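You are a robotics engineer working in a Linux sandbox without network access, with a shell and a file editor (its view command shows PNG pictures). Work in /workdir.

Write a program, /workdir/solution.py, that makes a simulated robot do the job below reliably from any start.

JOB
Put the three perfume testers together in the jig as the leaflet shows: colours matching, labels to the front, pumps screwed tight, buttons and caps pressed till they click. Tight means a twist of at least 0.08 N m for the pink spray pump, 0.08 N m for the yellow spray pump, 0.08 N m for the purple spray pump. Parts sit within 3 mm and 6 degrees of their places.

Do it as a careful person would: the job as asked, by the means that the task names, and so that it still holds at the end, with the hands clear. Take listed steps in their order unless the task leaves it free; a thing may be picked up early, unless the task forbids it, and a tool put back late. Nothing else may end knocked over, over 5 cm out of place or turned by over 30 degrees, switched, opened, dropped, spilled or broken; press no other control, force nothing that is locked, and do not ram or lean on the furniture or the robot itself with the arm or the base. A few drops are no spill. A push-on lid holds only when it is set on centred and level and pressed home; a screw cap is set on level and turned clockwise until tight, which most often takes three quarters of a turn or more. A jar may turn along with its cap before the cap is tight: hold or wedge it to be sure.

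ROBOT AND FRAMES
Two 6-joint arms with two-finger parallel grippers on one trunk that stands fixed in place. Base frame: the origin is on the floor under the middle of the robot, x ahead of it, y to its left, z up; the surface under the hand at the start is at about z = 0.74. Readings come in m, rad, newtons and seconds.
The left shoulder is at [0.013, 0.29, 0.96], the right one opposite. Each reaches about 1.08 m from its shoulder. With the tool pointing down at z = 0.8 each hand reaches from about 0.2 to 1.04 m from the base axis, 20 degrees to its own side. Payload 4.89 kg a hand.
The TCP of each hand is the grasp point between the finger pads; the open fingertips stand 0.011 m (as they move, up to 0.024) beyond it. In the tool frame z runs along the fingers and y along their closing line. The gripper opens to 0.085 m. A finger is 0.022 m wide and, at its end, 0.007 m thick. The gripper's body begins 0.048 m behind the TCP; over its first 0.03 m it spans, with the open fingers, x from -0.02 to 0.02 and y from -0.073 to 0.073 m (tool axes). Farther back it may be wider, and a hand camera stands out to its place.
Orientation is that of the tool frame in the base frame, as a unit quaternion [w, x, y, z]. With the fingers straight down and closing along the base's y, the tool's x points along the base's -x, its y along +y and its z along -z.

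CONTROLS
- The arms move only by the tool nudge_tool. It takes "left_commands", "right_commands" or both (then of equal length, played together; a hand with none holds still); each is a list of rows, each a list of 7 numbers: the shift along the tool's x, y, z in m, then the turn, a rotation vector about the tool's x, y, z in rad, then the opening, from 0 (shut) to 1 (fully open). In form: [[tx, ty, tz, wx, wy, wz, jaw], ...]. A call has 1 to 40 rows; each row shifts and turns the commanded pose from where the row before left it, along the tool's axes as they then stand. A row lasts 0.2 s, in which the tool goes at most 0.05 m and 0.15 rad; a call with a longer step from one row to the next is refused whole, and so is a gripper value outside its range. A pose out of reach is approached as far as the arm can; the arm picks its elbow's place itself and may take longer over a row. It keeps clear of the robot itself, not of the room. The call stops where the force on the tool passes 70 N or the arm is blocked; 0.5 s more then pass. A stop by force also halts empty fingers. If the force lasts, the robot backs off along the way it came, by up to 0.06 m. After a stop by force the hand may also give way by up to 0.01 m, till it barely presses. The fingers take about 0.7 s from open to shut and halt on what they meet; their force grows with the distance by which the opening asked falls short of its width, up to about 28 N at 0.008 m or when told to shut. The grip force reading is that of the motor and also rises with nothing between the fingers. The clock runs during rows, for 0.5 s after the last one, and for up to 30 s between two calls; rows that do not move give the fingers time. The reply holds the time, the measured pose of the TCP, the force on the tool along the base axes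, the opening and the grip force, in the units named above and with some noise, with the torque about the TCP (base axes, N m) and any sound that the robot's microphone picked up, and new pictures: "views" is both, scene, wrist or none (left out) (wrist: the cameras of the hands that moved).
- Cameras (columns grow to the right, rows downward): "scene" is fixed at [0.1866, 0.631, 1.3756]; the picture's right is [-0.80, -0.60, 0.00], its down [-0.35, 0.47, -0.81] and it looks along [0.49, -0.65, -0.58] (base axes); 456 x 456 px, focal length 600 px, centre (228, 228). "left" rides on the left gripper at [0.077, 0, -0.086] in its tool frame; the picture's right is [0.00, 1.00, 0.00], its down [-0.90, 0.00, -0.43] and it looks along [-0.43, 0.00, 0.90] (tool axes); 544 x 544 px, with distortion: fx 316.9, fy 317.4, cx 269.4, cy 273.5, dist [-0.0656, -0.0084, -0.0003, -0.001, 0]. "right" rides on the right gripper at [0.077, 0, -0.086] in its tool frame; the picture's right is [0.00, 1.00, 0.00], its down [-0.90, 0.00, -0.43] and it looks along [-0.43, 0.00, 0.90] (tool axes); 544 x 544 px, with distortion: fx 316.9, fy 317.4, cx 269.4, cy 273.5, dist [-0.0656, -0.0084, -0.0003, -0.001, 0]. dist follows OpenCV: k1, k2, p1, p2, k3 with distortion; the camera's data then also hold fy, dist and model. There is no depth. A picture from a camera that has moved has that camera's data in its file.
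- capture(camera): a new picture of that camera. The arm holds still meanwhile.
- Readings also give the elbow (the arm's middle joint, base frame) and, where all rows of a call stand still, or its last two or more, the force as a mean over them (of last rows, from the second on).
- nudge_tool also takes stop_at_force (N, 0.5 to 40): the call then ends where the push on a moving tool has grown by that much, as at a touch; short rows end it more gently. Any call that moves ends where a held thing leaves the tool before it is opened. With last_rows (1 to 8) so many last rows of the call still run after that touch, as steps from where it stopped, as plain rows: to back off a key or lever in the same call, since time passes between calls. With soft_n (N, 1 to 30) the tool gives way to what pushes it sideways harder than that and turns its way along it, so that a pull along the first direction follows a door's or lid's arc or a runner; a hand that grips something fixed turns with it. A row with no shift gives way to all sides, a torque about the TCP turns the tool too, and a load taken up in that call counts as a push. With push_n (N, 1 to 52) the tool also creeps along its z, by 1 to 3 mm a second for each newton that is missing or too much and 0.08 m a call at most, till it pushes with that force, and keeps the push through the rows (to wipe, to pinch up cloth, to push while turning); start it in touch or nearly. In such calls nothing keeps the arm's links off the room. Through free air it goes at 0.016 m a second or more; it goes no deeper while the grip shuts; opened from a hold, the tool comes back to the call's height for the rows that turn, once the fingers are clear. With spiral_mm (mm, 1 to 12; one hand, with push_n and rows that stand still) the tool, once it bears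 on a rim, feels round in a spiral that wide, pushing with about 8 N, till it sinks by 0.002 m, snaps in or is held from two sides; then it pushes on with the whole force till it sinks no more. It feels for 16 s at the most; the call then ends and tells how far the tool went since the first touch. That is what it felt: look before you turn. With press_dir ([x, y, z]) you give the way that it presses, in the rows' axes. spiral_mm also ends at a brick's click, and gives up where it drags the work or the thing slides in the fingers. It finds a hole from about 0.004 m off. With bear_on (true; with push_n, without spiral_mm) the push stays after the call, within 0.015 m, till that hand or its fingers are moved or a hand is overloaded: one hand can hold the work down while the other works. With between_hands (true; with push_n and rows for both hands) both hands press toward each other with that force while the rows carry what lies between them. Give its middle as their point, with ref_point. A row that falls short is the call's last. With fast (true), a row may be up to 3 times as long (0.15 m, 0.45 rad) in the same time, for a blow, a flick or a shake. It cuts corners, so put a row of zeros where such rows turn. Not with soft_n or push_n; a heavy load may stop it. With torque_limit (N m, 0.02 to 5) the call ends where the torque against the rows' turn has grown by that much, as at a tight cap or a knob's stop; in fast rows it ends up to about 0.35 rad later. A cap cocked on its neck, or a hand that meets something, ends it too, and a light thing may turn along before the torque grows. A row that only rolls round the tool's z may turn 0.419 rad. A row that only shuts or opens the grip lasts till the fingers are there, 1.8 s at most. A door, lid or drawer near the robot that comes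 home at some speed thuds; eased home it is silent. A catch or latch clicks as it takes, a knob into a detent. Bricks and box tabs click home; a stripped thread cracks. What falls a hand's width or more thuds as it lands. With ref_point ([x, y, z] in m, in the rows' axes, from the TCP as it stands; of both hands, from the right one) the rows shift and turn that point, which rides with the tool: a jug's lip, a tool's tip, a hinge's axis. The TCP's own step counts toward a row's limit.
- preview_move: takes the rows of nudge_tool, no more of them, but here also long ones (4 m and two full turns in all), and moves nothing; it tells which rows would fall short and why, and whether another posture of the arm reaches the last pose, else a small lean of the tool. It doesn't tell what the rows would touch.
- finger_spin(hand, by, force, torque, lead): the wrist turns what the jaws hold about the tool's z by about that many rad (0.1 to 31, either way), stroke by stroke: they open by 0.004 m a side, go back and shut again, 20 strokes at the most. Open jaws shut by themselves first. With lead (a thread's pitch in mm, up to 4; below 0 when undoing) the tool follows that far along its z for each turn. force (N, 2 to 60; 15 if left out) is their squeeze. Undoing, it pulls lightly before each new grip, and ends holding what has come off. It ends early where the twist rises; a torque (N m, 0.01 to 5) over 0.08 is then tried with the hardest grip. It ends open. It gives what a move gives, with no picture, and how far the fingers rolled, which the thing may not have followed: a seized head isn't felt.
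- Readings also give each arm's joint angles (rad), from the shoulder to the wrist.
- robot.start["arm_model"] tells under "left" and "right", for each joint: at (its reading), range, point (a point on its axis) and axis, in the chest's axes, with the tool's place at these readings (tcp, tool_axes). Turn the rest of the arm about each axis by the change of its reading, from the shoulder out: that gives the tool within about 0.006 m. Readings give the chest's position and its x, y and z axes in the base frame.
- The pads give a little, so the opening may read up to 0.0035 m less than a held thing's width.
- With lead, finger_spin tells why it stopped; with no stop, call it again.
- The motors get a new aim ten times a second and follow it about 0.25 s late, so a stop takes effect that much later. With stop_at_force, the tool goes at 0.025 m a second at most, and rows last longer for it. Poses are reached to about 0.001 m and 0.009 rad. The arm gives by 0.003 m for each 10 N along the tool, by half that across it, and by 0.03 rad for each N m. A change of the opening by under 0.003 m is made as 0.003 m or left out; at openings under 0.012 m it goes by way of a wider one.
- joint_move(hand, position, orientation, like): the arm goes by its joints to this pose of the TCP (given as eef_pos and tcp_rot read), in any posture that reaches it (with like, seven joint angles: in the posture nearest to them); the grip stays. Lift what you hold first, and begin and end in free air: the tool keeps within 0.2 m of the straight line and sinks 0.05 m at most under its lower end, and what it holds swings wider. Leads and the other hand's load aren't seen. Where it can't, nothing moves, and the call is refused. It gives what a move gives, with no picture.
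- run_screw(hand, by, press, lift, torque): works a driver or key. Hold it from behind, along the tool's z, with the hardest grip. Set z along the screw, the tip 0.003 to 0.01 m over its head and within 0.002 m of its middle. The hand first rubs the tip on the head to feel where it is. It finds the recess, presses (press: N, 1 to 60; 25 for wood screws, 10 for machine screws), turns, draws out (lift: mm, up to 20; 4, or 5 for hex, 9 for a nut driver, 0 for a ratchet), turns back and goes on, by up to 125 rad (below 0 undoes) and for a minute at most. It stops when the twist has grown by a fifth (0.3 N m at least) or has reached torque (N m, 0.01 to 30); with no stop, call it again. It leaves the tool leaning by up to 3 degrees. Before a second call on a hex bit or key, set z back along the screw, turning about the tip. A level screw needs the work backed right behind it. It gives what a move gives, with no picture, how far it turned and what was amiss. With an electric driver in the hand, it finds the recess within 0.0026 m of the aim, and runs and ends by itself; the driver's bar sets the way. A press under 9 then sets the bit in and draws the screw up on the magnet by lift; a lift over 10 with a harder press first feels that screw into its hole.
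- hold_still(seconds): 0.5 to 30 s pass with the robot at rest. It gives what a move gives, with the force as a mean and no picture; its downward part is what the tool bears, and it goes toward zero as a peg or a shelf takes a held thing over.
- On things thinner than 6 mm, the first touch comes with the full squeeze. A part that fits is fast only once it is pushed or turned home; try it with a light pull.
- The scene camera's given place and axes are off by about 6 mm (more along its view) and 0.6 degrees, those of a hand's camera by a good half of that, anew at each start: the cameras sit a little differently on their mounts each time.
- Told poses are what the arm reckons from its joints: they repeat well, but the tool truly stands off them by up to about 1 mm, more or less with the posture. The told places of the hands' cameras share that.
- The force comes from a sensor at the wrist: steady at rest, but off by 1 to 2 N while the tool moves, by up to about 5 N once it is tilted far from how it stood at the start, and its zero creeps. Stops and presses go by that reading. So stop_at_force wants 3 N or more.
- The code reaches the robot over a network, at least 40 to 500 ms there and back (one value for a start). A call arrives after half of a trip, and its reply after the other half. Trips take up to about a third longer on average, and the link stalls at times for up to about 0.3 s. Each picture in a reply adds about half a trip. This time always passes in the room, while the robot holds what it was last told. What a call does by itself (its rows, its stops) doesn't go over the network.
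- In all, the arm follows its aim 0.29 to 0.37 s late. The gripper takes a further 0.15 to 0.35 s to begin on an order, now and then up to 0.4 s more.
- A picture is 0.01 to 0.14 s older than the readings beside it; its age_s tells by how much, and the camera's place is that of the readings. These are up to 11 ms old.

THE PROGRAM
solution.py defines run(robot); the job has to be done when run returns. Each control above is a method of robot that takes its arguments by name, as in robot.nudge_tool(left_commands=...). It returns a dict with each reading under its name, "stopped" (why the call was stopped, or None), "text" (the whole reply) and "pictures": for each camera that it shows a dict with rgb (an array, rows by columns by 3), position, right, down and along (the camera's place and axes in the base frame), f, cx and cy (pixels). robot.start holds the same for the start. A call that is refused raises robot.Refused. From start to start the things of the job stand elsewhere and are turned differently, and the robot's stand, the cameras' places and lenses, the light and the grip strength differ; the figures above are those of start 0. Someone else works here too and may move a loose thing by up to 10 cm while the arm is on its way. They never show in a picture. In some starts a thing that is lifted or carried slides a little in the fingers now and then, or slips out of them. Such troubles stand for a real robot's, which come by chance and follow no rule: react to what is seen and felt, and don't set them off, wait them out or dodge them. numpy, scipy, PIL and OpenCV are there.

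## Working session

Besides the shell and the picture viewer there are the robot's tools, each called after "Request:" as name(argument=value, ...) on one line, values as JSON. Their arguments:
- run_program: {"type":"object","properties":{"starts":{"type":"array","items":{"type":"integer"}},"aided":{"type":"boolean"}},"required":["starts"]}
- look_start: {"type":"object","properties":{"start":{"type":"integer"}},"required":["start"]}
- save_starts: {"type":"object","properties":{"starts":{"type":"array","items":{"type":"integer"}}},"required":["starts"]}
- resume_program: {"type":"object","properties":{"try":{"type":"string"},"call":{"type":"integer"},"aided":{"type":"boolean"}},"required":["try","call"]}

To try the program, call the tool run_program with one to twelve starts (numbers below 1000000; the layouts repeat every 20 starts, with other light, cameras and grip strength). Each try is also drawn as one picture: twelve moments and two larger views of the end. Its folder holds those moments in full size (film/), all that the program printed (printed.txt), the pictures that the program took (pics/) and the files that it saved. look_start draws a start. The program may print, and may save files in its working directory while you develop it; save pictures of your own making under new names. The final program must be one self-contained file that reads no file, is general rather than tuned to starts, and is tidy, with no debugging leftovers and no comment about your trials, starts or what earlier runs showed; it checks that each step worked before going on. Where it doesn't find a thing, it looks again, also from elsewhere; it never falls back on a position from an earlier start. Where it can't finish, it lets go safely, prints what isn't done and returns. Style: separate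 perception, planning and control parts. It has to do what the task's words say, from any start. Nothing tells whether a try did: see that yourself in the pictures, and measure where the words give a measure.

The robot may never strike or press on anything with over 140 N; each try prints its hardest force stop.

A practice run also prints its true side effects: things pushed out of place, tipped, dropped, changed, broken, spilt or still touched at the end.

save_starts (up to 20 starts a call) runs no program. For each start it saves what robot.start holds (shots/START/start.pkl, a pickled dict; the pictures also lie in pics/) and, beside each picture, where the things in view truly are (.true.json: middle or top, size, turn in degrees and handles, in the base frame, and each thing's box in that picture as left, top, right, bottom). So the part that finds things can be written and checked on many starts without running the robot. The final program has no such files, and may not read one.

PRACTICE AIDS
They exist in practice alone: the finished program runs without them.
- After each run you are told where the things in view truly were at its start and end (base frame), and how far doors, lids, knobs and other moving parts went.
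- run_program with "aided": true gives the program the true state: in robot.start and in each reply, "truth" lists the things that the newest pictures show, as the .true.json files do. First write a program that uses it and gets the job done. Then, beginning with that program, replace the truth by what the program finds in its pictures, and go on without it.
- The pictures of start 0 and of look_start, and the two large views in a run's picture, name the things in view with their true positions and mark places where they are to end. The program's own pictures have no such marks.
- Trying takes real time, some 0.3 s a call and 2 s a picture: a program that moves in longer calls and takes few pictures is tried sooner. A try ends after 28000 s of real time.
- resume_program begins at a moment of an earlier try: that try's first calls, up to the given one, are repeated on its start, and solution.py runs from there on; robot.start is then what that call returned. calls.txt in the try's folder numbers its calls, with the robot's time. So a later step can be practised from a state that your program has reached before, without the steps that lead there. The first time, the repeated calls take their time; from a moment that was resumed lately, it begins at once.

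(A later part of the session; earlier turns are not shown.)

View /workdir/v/m.png

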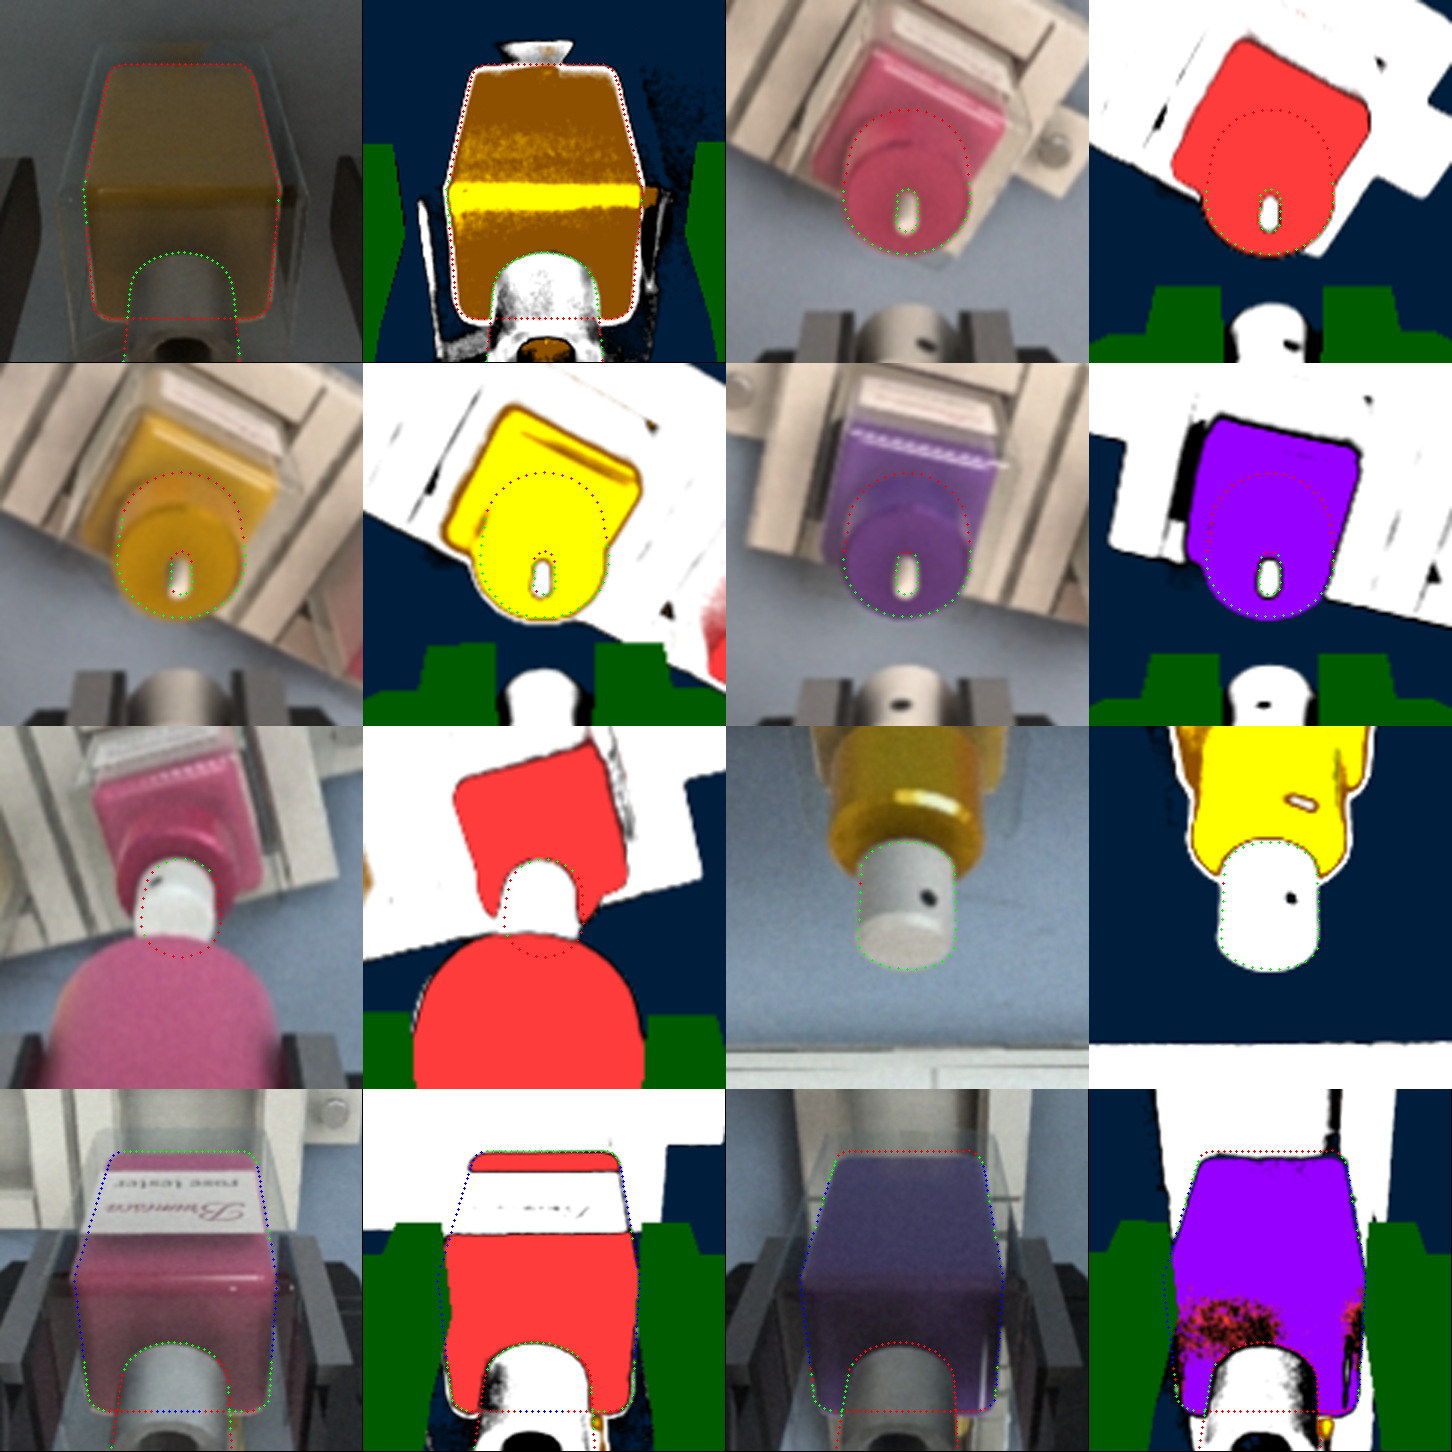

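```bash
cd /workdir && ls && wc -l src/*.py dev/*.py && cat build.sh && cat src/00_head.py src/10_things.py src/12_world.py
```

```text
build.sh
dev
mont.py
pics
runs
shots
solution.py
src
start0
v
  115 src/00_head.py
  131 src/10_things.py
   44 src/12_world.py
   92 src/20_picture.py
  129 src/22_fit.py
  164 src/24_find.py
  237 src/30_plan.py
  108 src/40_control.py
  345 src/50_job.py
   12 dev/data.py
   24 dev/e1.py
   21 dev/e2.py
   22 dev/e3.py
   33 dev/e4.py
   41 dev/e5.py
   15 dev/e6.py
   16 dev/e7.py
   44 dev/jigfit.py
   44 dev/lib.py
   14 dev/t_a.py
   15 dev/t_cal.py
   56 dev/t_dims.py
   23 dev/t_fix.py
   21 dev/t_mask.py
   23 dev/t_parts.py
   36 dev/t_plan.py
   60 dev/trace.py
   32 dev/vlib.py
   66 dev/xlib.py
 1983 total
#!/bin/bash
# ./build.sh dev  -> solution.py with tracing ; ./build.sh -> clean solution.py (note(...) lines removed)
cd /workdir
if [ "$1" = dev ]; then cat src/*.py dev/trace.py > solution.py; else cat src/*.py | grep -v '^ *note(' > solution.py; fi
python3 -c "import ast;ast.parse(open('solution.py').read())" && wc -l solution.py
"""Assembles three perfume testers in their jig: bottles, pumps, buttons, caps.

Parts of this file: geometry, the things of the job, perception, planning,
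control, and the job itself. Lengths are in metres, angles in radians.
"""
from dataclasses import dataclass, field, replace

import cv2
import numpy as np
from scipy.spatial.transform import Rotation

# ---------------------------------------------------------------------------
# Geometry
# ---------------------------------------------------------------------------

X, Y, Z = np.eye(3)
HANDS = ("left", "right")


def turn(vector):
    return Rotation.from_rotvec(vector).as_matrix()


def turn_vector(matrix):
    return Rotation.from_matrix(matrix).as_rotvec()


def norm(vectors):
    return np.linalg.norm(vectors, axis=-1)


def wrap(angle, period=2 * np.pi):
    return (angle + period / 2) % period - period / 2


def heading(vector):
    return np.arctan2(vector[..., 1], vector[..., 0])


def ramp(value, zero, one):
    return np.clip((value - zero) / (one - zero), 0.0, 1.0)


@dataclass(frozen=True, eq=False)
class Pose:
    """A place p and axes R (as columns)."""
    p: np.ndarray
    R: np.ndarray

    def __call__(self, points):
        return points @ self.R.T + self.p

    def __matmul__(self, other):
        return Pose(self(other.p), self.R @ other.R)

    def local(self, points):
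        return (points - self.p) @ self.R

    def inverse(self):
        return Pose(-self.p @ self.R, self.R.T)

    def moved(self, shift, rotation=(0.0, 0.0, 0.0)):
        """This pose, shifted and turned about its own place along the outer axes."""
        return Pose(self.p + shift, turn(rotation) @ self.R)

    @property
    def axis(self):
        return self.R[:, 2]

    @property
    def yaw(self):
        return heading(self.R[:, 0])


def upright(x, y, z, yaw=0.0):
    return Pose(np.array([x, y, z]), turn(yaw * Z))


def tool_axes(yaw, pitch):
    """Fingers down and closing level; pitch swings them toward the camera's side."""
    yaw, pitch = np.broadcast_arrays(yaw, pitch)
    ahead = np.stack([np.cos(yaw), np.sin(yaw), 0 * yaw], -1)
    c, s = np.cos(pitch)[..., None], np.sin(pitch)[..., None]
    return np.stack([s * Z - c * ahead, np.cross(Z, ahead), -s * ahead - c * Z], -1)


def tool_pose(stance):
    """A stance is the TCP's x, y and z, then the tool's yaw and pitch."""
    return Pose(np.array(stance[:3], float), tool_axes(stance[3], stance[4]))


def raised(stance, height):
    return stance + np.array([0, 0, height, 0, 0])


def box(half_x, half_y, low, high):
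    return np.array([[sx * half_x, sy * half_y, z]
                     for sx in (-1, 1) for sy in (-1, 1) for z in (low, high)])


def circle(radius, z, count=36):
    angle = np.arange(count) * 2 * np.pi / count
    return np.c_[radius * np.cos(angle), radius * np.sin(angle), np.full(count, z)]


def cylinder(radius, low, high):
    return np.r_[circle(radius, low), circle(radius, high)]


def rounded_box(half, corner, low, high):
    arcs = circle(corner, 0.0, 12) @ turn(np.pi / 12 * Z).T
    ring = arcs + np.sign(arcs) * (half - corner)
    return np.r_[ring + low * Z, ring + high * Z]


# ---------------------------------------------------------------------------
# The things of the job, and the gripper
# ---------------------------------------------------------------------------

TABLE = 0.74
COLOURS = ("pink", "yellow", "purple")  # the leaflet's order, from the robot's left


@dataclass(frozen=True, eq=False)
class Piece:
    """A convex piece of one colour, whose outline can be looked for."""
    vertices: np.ndarray
    colour: str = "own"
    veiled_by: str = None  # a colour that may cover a part of it
    edges_above: float = -1.0  # below this height, shade blurs its outline


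@dataclass(frozen=True)
class Solid:
    """An upright prism to keep clear of: a rectangle grown by a radius, maybe tapering."""
    low: float
    high: float
    half_x: float = 0.0
    half_y: float = 0.0
    radius: float = 0.0
    taper: float = 0.0

    def distance(self, points):
        x, y, z = points[..., 0], points[..., 1], points[..., 2]
        x = (abs(x) - self.half_x + self.taper * z) / np.hypot(1, self.taper)
        side = self._corner(x, abs(y) - self.half_y) - self.radius
        return self._corner(side, np.maximum(self.low - z, z - self.high))

    @staticmethod
    def _corner(a, b):
        return np.hypot(np.maximum(a, 0), np.maximum(b, 0)) + np.minimum(np.maximum(a, b), 0)


@dataclass(frozen=True, eq=False)
class Fixture:
    """A thing that is not handled. Its x axis points away from the robot."""
    name: str
    colour: str
    pieces: tuple
    solids: tuple
    plan_height: float  # the height at which it shows its ground plan best


JIG_HEIGHT, POCKET_PITCH, BLOCK_HEIGHT, PUMP_PITCH = 0.023, 0.07, 0.062, 0.058
JIG = Fixture(
    "jig", "white", (Piece(box(0.0346, 0.1041, 0.0, JIG_HEIGHT), edges_above=JIG_HEIGHT - 1e-4),),
    (Solid(0.0, JIG_HEIGHT, 0.0346, 0.1041), Solid(0.0, 0.007, 0.011, 0.124)), 0.02)
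BLOCK = Fixture(
    "pump block", "wood", (Piece(box(0.03, 0.087, 0.0, BLOCK_HEIGHT)),),
    (Solid(0.0, BLOCK_HEIGHT, 0.03, 0.087),), 0.04)
LEAFLET = Fixture(
    "leaflet", "white",
    (Piece(np.array([[x, y, z] for x, z in ((-0.0965, 0), (0, 0.265)) for y in (-0.21, 0.21)])),),
    (Solid(0.0, 0.265, 0.0965, 0.21, 0.005, taper=0.0965 / 0.265),), 0.0)


@dataclass(frozen=True, eq=False)
class Kind:
    """A kind of part. Its z axis is its own; a bottle's label is on its -x face."""
    name: str
    pieces: tuple
    solids: tuple
    width: float
    grip: float  # where on its axis the pads take it
    depth: float  # how far below that the pads end
    seat: float  # height of its origin over the table in the finished tester
    entry: float  # how far above its seat it first meets the tester


BOTTLE = Kind(
    "bottle",
    (Piece(rounded_box(0.0166, 0.004, 0.008, 0.0507), veiled_by="white"),
     Piece(cylinder(0.0085, 0.06, 0.074), "white")),
    (Solid(0.0, 0.06, 0.02, 0.02), Solid(0.06, 0.074, radius=0.0085)),
    width=0.04, grip=0.045, depth=0.015, seat=0.008, entry=0.015)
PUMP = Kind(
    "pump",
    (Piece(cylinder(0.0122, 0.0004, 0.0156)), Piece(cylinder(0.0019, 0.0156, 0.0258), "white")),
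    (Solid(0.0, 0.016, radius=0.0125), Solid(-0.05, 0.026, radius=0.002)),
    width=0.025, grip=0.009, depth=0.0065, seat=0.069, entry=0.063)
BUTTON = Kind(
    "button", (Piece(cylinder(0.0074, 0.0002, 0.0133)),), (Solid(0.0, 0.014, radius=0.0075),),
    width=0.015, grip=0.008, depth=0.0055, seat=0.089, entry=0.006)
CAP = Kind(
    "cap", (Piece(cylinder(0.0165, 0.0, 0.0396)),), (Solid(0.0, 0.041, radius=0.0165),),
    width=0.033, grip=0.026, depth=0.012, seat=0.069, entry=0.034)
KINDS = (BOTTLE, PUMP, BUTTON, CAP)  # the leaflet's order of steps


@dataclass(eq=False)
class Part:
    kind: Kind
    tester: str  # the colour of the tester that it goes into
    pose: Pose = None  # None while it is not found
    oriented: bool = False  # its label, or which end is open, has been seen
    fitted: bool = False

    def __str__(self):
        return f"{self.kind.name} of the {self.tester} tester"

    @property
    def colour(self):
        return "white" if self.kind is BUTTON else self.tester

    def middle(self, pose=None):
        return (pose or self.pose)(self.kind.pieces[0].vertices.mean(0))


def finger_reach(gap):
    """How far the fingertips stand beyond the TCP at this opening."""
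    return np.interp(gap, [0.025, 0.04, 0.06, 0.085], [0.024, 0.022, 0.0185, 0.011])


def gripper_hulls(gap):
    """Convex hulls in the tool frame that cover the gripper as its camera sees it."""
    tip = finger_reach(gap)
    hulls = [np.r_[box(0.02, 0.02, -0.07, -0.055), box(0.03, 0.04, -0.09, -0.08)]]
    for side in (-Y, Y):
        face = side * gap / 2
        knuckle = box(0.019, 0.016, tip - 0.064, tip - 0.044) + face + side * 0.016
        hulls += [box(0.011, 0.004, tip - 0.038, tip) + face + side * 0.004,
                  np.r_[box(0.009, 0.006, tip - 0.03, tip - 0.008) + face + side * 0.007, knuckle],
                  np.r_[box(0.02, 0.03, -0.09, -0.07) + side * 0.043, knuckle]]
    return hulls


class World:
    """Where the things are, as far as it has been seen."""

    def __init__(self):
        self.fixtures = {}
        self.parts = [Part(kind, colour) for kind in KINDS for colour in COLOURS]

    def part(self, kind, tester):
        return next(p for p in self.parts if p.kind is kind and p.tester == tester)

    def pocket(self, tester, height):
        """The pose at a height over the table on the axis of a tester's pocket."""
        across = (1 - COLOURS.index(tester)) * POCKET_PITCH
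        return self.fixtures[JIG] @ upright(0.0, across, height)

    def solids(self, without=()):
        placed = list(self.fixtures.items())
        placed += [(part.kind, part.pose) for part in self.parts if part.pose and part not in without]
        return [(solid, pose) for thing, pose in placed if thing not in without for solid in thing.solids]

    def distance(self, points, without=()):
        """How far points are from the nearest thing on the table."""
        nearest = np.full(points.shape[:-1], np.inf)
        for solid, pose in self.solids(without):
            nearest = np.minimum(nearest, solid.distance(pose.local(points)))
        return nearest

    def leaflet_hides(self, point, eye):
        if LEAFLET not in self.fixtures:
            return False
        sight = self.fixtures[LEAFLET].local(np.linspace(point, eye, 40))
        return LEAFLET.solids[0].distance(sight).min() < 0.005

    def has_room(self, part, pose):
        """Whether a loose part could rest at this pose."""
        middle = part.middle(pose)
        if not (0.3 < middle[0] < 1.2 and abs(middle[1]) < 0.65):
            return False
        if part.kind is PUMP and pose.axis[2] > 0.7:
            return (BLOCK in self.fixtures
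                    and BLOCK.solids[0].distance(self.fixtures[BLOCK].local(pose.p)) < 0.005)
        return self.distance(middle, without=(part,)) > 0.3 * part.kind.width
```

```bash
cd /workdir && cat src/20_picture.py src/22_fit.py
```

```text
# ---------------------------------------------------------------------------
# Perception: pictures and the fit of shapes to them
# ---------------------------------------------------------------------------

def likeness(colour, rgb):
    """How well pixels show a colour, 0 to 1; the table is (1, 1, 1) in rgb."""
    log = np.log(rgb)
    red, blue, light = log[..., 0] - log[..., 1], log[..., 2] - log[..., 1], log.mean(-1)
    tint, hue, warmth = np.hypot(red, blue), np.degrees(np.arctan2(blue, red)), red - blue
    if colour == "table":
        return ramp(tint, 0.2, 0.12) * ramp(warmth + 0.15 * np.maximum(light, 0), 0.14, 0.08)
    if colour == "white":
        return (ramp(warmth + 0.15 * light, 0.08, 0.16) * ramp(tint, 0.4, 0.3)
                * ramp(red + blue, 0.2, 0.1) * ramp(light, -0.8, -0.5))
    if colour == "wood":
        return ramp(tint, 0.3, 0.4) * ramp(blue, -0.85, -0.7) * ramp(hue, -35, -45)
    if colour == "yellow":
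        return ramp(blue, -0.45, -0.7) * ramp(hue, -55, -65)
    if colour == "pink":
        return ramp(tint, 0.25, 0.4) * ramp(hue, -35, -25) * ramp(hue, 35, 25)
    return ramp(tint, 0.12, 0.25) * ramp(hue, 25, 35) * ramp(hue, 110, 90)


class Camera:
    """What is learnt about a hand's camera: its colour cast and its true seat."""

    def __init__(self):
        self.table_tint = None
        self.seat = Pose(np.zeros(3), np.eye(3))
        self.calibrated = False


class Picture:
    """One picture of a hand's camera, with colours relative to the table's."""

    def __init__(self, shot, camera, tool, gap):
        self.camera, self.tool, self.gap = camera, tool, gap
        u, _, vt = np.linalg.svd(np.array([shot["right"], shot["down"], shot["along"]]).T)
        self.told = Pose(np.array(shot["position"], float), u @ vt)
        self.focal = np.array([shot["f"], shot.get("fy", shot["f"])])
        self.middle = np.array([shot["cx"], shot["cy"]])
        self.dist = np.array(shot.get("dist", np.zeros(5)), float)
        self.rgb = self._balanced(shot["rgb"])
        self.refresh()

    def _balanced(self, rgb):
        rgb = cv2.GaussianBlur(rgb.astype(np.float32) + 8, (0, 0), 0.6)
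        some = rgb[:2 * len(rgb) // 3:4, ::4].reshape(-1, 3)
        if self.camera.table_tint is None:
            self.camera.table_tint = np.median(some / some[:, 1:2], axis=0)
        some = some / self.camera.table_tint
        table = np.ptp(np.log(some), axis=1) < 0.1
        level = np.median(some[table if table.sum() > 200 else slice(None), 1])
        return rgb / (self.camera.table_tint * level)

    def refresh(self):
        """Takes on the camera's seat as it is now known, and masks the gripper."""
        self.eye = self.told @ self.camera.seat
        mask = np.zeros(self.rgb.shape[:2], np.uint8)
        for hull in gripper_hulls(self.gap):
            corners = self.project(self.tool(hull)).astype(np.int32)
            cv2.fillConvexPoly(mask, cv2.convexHull(corners), 1)
        margin = np.ones((3, 3) if self.camera.calibrated else (21, 21))
        self.clear = 1.0 - cv2.dilate(mask, margin).astype(np.float32)

    def project(self, points):
        local = self.eye.local(points)
        flat = local[..., :2] / np.maximum(local[..., 2:], 0.005)
        x, y = flat[..., 0], flat[..., 1]
        r2 = np.minimum(x * x + y * y, 2.5)
        k1, k2, p1, p2, _ = self.dist
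        skew = np.stack([2 * p1 * x * y + p2 * (r2 + 2 * x * x),
                         p1 * (r2 + 2 * y * y) + 2 * p2 * x * y], -1)
        bent = flat * (1 + k1 * r2 + k2 * r2 * r2)[..., None] + skew * (r2 < 2.5)[..., None]
        return bent * self.focal + self.middle

    def at_height(self, pixel, z):
        """The point at height z that a pixel shows."""
        matrix = np.eye(3)
        matrix[[0, 1], [0, 1]], matrix[:2, 2] = self.focal, self.middle
        flat = cv2.undistortPoints(np.array([[pixel]], float), matrix, self.dist)[0, 0]
        ray = self.eye.R @ np.append(flat, 1.0)
        return self.eye.p + ray * (z - self.eye.p[2]) / min(ray[2], -1e-3)

    def sample(self, pixels):
        """Colours at these pixels, and whether the camera has a clear view there."""
        grid = np.clip(pixels, -50, 5000).astype(np.float32).reshape(len(pixels), -1, 2)
        rgb = cv2.remap(self.rgb, grid, None, cv2.INTER_LINEAR, borderMode=cv2.BORDER_REPLICATE)
        clear = cv2.remap(self.clear, grid, None, cv2.INTER_LINEAR) > 0.99
        return rgb.reshape(pixels.shape[:-1] + (3,)), clear.reshape(pixels.shape[:-1])


@dataclass
class Edges:
    """Points on a piece's outline, and how far outward the picture shows an edge."""
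    picture: Picture
    points: np.ndarray
    normals: np.ndarray
    offsets: np.ndarray
    seen: np.ndarray
    found: np.ndarray

    def rates(self, shifts, rotations, pivot):
        """Pixels that the found points go outward for one unit of each motion."""
        points = self.points[self.found, None]
        steps = shifts + np.cross(rotations, points - pivot)
        flow = self.picture.project(points + 0.01 * steps) - self.picture.project(points)
        return 100 * (flow * self.normals[self.found, None]).sum(-1)


def outline(picture, vertices):
    """Evenly spread points on the outline of a convex body, with outward normals."""
    pixels = picture.project(vertices)
    first = cv2.convexHull(pixels.astype(np.float32), returnPoints=False)[:, 0]
    second = np.roll(first, -1)
    sides = pixels[second] - pixels[first]
    lengths = norm(sides) + 1e-9
    ends = np.cumsum(lengths)
    count = int(np.clip(ends[-1] / 3, 16, 160))
    along = (np.arange(count) + 0.5) * ends[-1] / count
    i = np.searchsorted(ends, along)
    share = ((ends[i] - along) / lengths[i])[:, None]
    points = vertices[first[i]] * share + vertices[second[i]] * (1 - share)
    return points, np.c_[sides[i, 1], -sides[i, 0]] / lengths[i, None]


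def find_edges(picture, piece, colour, pose, reach):
    """Looks across a piece's outline, up to reach pixels, for where its colour ends."""
    points, normals = outline(picture, pose(piece.vertices))
    across = np.arange(-reach - 3.0, reach + 3.1, 0.5)
    rgb, clear = picture.sample(picture.project(points)[:, None] + normals[:, None] * across[:, None])

    def beside(values, first):
        count = len(across) - 12
        return sum(values[:, first + k:first + k + count] for k in range(3)) / 3

    own = likeness(colour if piece.colour == "own" else piece.colour, rgb)
    step = beside(own, 0) - beside(own, 10)
    usable = beside(clear * 1.0, 0) + beside(clear * 1.0, 10) > 1.9
    if piece.veiled_by:
        usable &= beside(likeness(piece.veiled_by, rgb) * (rgb.mean(-1) > 1.05), 10) < 0.5
    hue = rgb - 0.7 * rgb.mean(-1, keepdims=True)
    slope = norm(hue[:, 4:] - hue[:, :-4])
    nearness = np.exp(-0.5 * (across[6:-6] / reach) ** 2)
    best = (usable * ramp(step, 0.1, 0.5) * slope[:, 4:-4] * nearness).argmax(1)
    rows = np.arange(len(points))
    around = slope[rows[:, None], best[:, None] + 4 + np.arange(-2, 3)]
    around = np.maximum(around - 0.7 * around.max(1, keepdims=True), 0.0) + 1e-9
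    offsets = across[best + 6] + around @ np.arange(-1.0, 1.1, 0.5) / around.sum(1)
    seen = usable[:, usable.shape[1] // 2] & (pose.local(points)[:, 2] > piece.edges_above)
    found = seen & usable[rows, best] & (step[rows, best] > 0.3)
    return Edges(picture, points, normals, offsets, seen, found)


def robust_step(rates, offsets, so_far, reach):
    """The motion that brings outlines onto edges, held back by a unit prior."""
    step = np.zeros(len(so_far))
    for scale in np.maximum(reach * np.array([1.0, 0.5, 0.3, 0.2]), 0.5):
        weighted = rates.T / (1 + ((offsets - rates @ step) / scale) ** 2)
        step = np.linalg.solve(weighted @ rates + np.eye(len(step)), weighted @ offsets - so_far)
    return step


def motions(shifts=(), rotations=()):
    """The ways a thing may move in a fit, each as large as is to be expected."""
    none = np.zeros(3)
    return (np.array([*shifts, *[none for _ in rotations]]),
            np.array([*[none for _ in shifts], *rotations]))


ON_TABLE = motions([0.01 * X, 0.01 * Y], [0.3 * Z])


def fit(pictures, pieces, colour, pose, freedom=ON_TABLE, reaches=(8, 5, 3, 2), pivot=None):
    """Moves a pose until the pieces' outlines lie on the edges in the pictures."""
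    shifts, rotations = freedom
    pivot = pose.p if pivot is None else pivot
    start, amounts = pose, np.zeros(len(shifts))
    for reach in reaches:
        edges = [find_edges(picture, piece, colour, pose, reach)
                 for picture in pictures for piece in pieces]
        rates = np.concatenate([e.rates(shifts, rotations, pivot + amounts @ shifts) for e in edges])
        amounts = amounts + robust_step(
            rates, np.concatenate([e.offsets[e.found] for e in edges]), amounts, reach)
        rotation = turn(amounts @ rotations)
        pose = Pose(pivot + rotation @ (start.p - pivot) + amounts @ shifts, rotation @ start.R)
    return pose


def agreement(pictures, pieces, colour, pose, within=1.5):
    """How much of the outlines is in view, in pictures, and the share of it on edges."""
    seen, met = np.zeros((2, len(pieces)))
    for picture in pictures:
        for i, piece in enumerate(pieces):
            edges = find_edges(picture, piece, colour, pose, 3)
            if np.ptp(picture.project(edges.points), axis=0).min() > 7:
                seen[i] += edges.seen.mean()
                met[i] += (edges.found & (abs(edges.offsets) < within)).mean()
    return seen.max(), met.sum() / max(seen.sum(), 1e-9)


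def calibrate(camera, pictures, jig):
    """Finds a camera's true seat, and the jig, from pictures at several wrist rolls."""
    seat_shifts, seat_rotations = motions(0.003 * np.eye(3), 0.005 * np.eye(3))
    jig_shifts, jig_rotations = ON_TABLE
    start, amounts = jig, np.zeros(9)
    for reach in (14, 8, 4, 2, 2):
        rates, offsets = [], []
        for picture in pictures:
            edges, eye = find_edges(picture, JIG.pieces[0], JIG.colour, jig, reach), picture.eye
            rates.append(np.c_[edges.rates(jig_shifts, jig_rotations, jig.p),
                               -edges.rates(seat_shifts @ eye.R.T, seat_rotations @ eye.R.T, eye.p)])
            offsets.append(edges.offsets[edges.found])
        amounts = amounts + robust_step(np.concatenate(rates), np.concatenate(offsets), amounts, reach)
        jig = start.moved(amounts[:3] @ jig_shifts, amounts[:3] @ jig_rotations)
        camera.seat = Pose(amounts[3:] @ seat_shifts, turn(amounts[3:] @ seat_rotations))
        for picture in pictures:
            picture.refresh()
    return jig
```

```bash
cd /workdir && cat src/24_find.py
```

```text
# ---------------------------------------------------------------------------
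# Perception: finding the things
# ---------------------------------------------------------------------------

def find_fixture(pictures, fixture):
    """The pose of a fixture, by its ground plan with bare table around it, or None."""
    cell, plan = 0.005, fixture.solids[0]
    grid = np.stack(np.mgrid[0.3:1.3:cell, -0.65:0.65:cell], -1)
    own, views, bare = np.zeros((3,) + grid.shape[:2], np.float32)
    points = np.dstack([grid, np.full(own.shape, TABLE + fixture.plan_height)])
    for picture in pictures:
        rgb, clear = picture.sample(picture.project(points))
        own += clear * likeness(fixture.colour, rgb)
        views += clear
        bare = np.maximum(bare, clear * likeness("table", rgb))
    own = own / np.maximum(views, 1) - bare
    span = int(np.hypot(plan.half_x, plan.half_y) / cell) + 5
    offsets = np.stack(np.mgrid[-span:span + 1, -span:span + 1], -1) * cell
    best, pose = -np.inf, None
    for yaw in np.radians(np.arange(-88, 90, 4)):
        outside = (abs(offsets @ turn(yaw * Z)[:2, :2]) - (plan.half_x, plan.half_y)).max(-1)
        inner, ring = outside < 0, (outside > 0) & (outside < 0.02)
        score = (cv2.filter2D(own, -1, inner / inner.sum(), borderType=cv2.BORDER_CONSTANT)
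                 + cv2.filter2D(bare, -1, ring / ring.sum(), borderType=cv2.BORDER_CONSTANT))
        if score.max() > best:
            best, pose = score.max(), upright(*grid.reshape(-1, 2)[score.argmax()], TABLE, yaw)
    pose = fit(pictures, fixture.pieces, fixture.colour, pose, reaches=(14, 8, 5, 3))
    _, met = agreement(pictures, fixture.pieces, fixture.colour, pose, within=3)
    return pose if best > 1.0 and met > 0.4 else None


def blobs(picture, colour):
    """The middles and areas of the patches of a colour, in pixels."""
    mask = ((likeness(colour, picture.rgb) > 0.5) * picture.clear).astype(np.uint8)
    mask = cv2.morphologyEx(mask, cv2.MORPH_OPEN, np.ones((4, 4)))
    mask = cv2.morphologyEx(mask, cv2.MORPH_CLOSE, np.ones((3, 3)))
    _, _, stats, middles = cv2.connectedComponentsWithStats(mask)
    return zip(middles[1:], stats[1:, cv2.CC_STAT_AREA])


def lying(kind, yaw):
    """A part on its side on the table, its own axis pointing along yaw."""
    return Pose((TABLE + kind.width / 2) * Z, turn(yaw * Z) @ turn(np.pi / 2 * Y))


def ways_to_rest(kind):
    """Poses, at the base's axis, in which a part may be found."""
    sides = np.arange(6) * np.pi / 6
    if kind is BOTTLE:
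        return [upright(0, 0, TABLE, yaw) for yaw in sides[:3]]
    if kind is PUMP:
        return [upright(0, 0, TABLE + BLOCK_HEIGHT)] + [lying(kind, yaw) for yaw in sides]
    if kind is BUTTON:
        return [upright(0, 0, TABLE)]
    return [upright(0, 0, TABLE)] + [lying(kind, yaw) for yaw in sides]


def in_view(pictures, point, world):
    """The pictures that have a clear sight of a point."""
    return [picture for picture in pictures
            if picture.sample(picture.project(point[None]))[1][0]
            and not world.leaflet_hides(point, picture.eye.p)]


def sightings(pictures, part, world):
    """Poses at which the pictures show such a part, with their scores, the best first."""
    pieces, found, tried = part.kind.pieces, [], []
    for picture in pictures:
        for pixel, area in blobs(picture, part.colour):
            for way, rest in enumerate(ways_to_rest(part.kind)):
                middle = picture.at_height(pixel, part.middle(rest)[2])
                pose = rest.moved(middle - part.middle(rest))
                expected = cv2.contourArea(cv2.convexHull(
                    picture.project(pose(pieces[0].vertices)).astype(np.float32)))
                if (not 0.3 * expected < area < 2.2 * expected or not world.has_room(part, pose)
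                        or any(w == way and norm(m - middle) < 0.005 for w, m in tried)):
                    continue
                tried.append((way, middle))
                views = in_view(pictures, middle, world)
                if picture not in views:
                    continue
                pose = fit([picture], pieces, part.colour, pose, reaches=(6, 3))
                if agreement([picture], pieces, part.colour, pose)[1] < 0.4:
                    continue
                pose = fit(views, pieces, part.colour, pose, reaches=(4, 3, 2))
                seen, met = agreement(views, pieces, part.colour, pose)
                if met > 0.45 and seen > 0.5 and world.has_room(part, pose):
                    found.append((met * seen / (seen + 0.1), pose))
    return sorted(found, key=lambda sighting: -sighting[0])


def face_views(pictures, world, points, normal, least=0.3):
    """The colours at points of a flat face, and how squarely it is seen, by picture."""
    middle = points.mean(0)
    for picture in in_view(pictures, middle, world):
        sight = picture.eye.p - middle
        squareness = sight @ normal / norm(sight)
        rgb, clear = picture.sample(picture.project(points))
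        if squareness > least and clear.mean() > 0.8:
            yield rgb[clear], squareness / norm(sight)


def label_signs(pictures, world, part):
    """For each side of a bottle, from 1 for a label to -1 for none; 0 if it isn't seen."""
    patch = np.stack(np.mgrid[-0.02:-0.02:1j, -0.01:0.01:9j, 0.024:0.036:7j], -1).reshape(-1, 3)
    signs = []
    for quarter in range(4):
        side = Pose(part.pose.p, part.pose.R @ turn(quarter * np.pi / 2 * Z))
        total, weights = 0.0, 0.5
        for rgb, weight in face_views(pictures, world, side(patch), -side.R[:, 0], 0.35):
            liquid = np.maximum(likeness(part.colour, rgb), likeness("wood", rgb))
            total += weight * (likeness("white", rgb) - liquid).mean()
            weights += weight
        signs.append(total / weights)
    return np.array(signs)


def turned_to_label(pictures, world, part):
    """A bottle's pose with its label on the -x side, or None; and the signs of its sides."""
    signs = label_signs(pictures, world, part)
    best, second = np.sort(signs)[:-3:-1]
    if second < 0.15 and best > 0.35 or second < -0.35 and best > -0.15:
        return Pose(part.pose.p, part.pose.R @ turn(signs.argmax() * np.pi / 2 * Z)), signs
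    return None, signs


def end_relief(pictures, world, part, pose):
    """How unevenly lit the end at a part's origin looks, as a hollow does; None if unseen."""
    points = np.concatenate([circle(share * part.kind.width, 0.0, 16) for share in (0.05, 0.2, 0.3, 0.42)])
    views = list(face_views(pictures, world, pose(points), -pose.axis, 0.42))
    if not views:
        return None
    rgb, _ = max(views, key=lambda view: view[1])
    return np.subtract(*np.percentile(np.log(rgb.mean(-1)), (88, 12)))


def end_over_end(part, pose):
    """The pose of a cap or button that fills the same space the other way round."""
    return Pose(pose(part.kind.solids[0].high * Z), pose.R @ turn(np.pi * X))


def freedom_of(pose):
    """How a resting part can move; a lying one may be off in its height and slope too."""
    return ON_TABLE


def track(pictures, part, pose, reaches=(8, 5, 3, 2)):
    """A resting part's pose, fitted from near it, or None if the pictures don't show it there."""
    pieces = part.kind.pieces
    pose = fit(pictures, pieces, part.colour, pose, reaches=reaches, pivot=part.middle(pose))
    seen, met = agreement(pictures, pieces, part.colour, pose, within=2)
    return pose if seen > 0.15 and met > 0.5 else None


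def in_hand(picture, part, hold):
    """A held part's pose in the tool's frame, fitted from near it, or None."""
    tool, pieces = picture.tool, part.kind.pieces
    sliding = motions([0.003 * tool.R[:, 0], 0.001 * tool.R[:, 1], 0.003 * tool.R[:, 2]], [0.06 * tool.R[:, 1]])
    pose = tool @ hold
    pose = fit([picture], pieces, part.colour, pose, sliding, (10, 6, 3, 2), pose(part.kind.grip * Z))
    seen, met = agreement([picture], pieces, part.colour, pose, within=2)
    return tool.inverse() @ pose if seen > 0.1 and met > 0.45 else None
```

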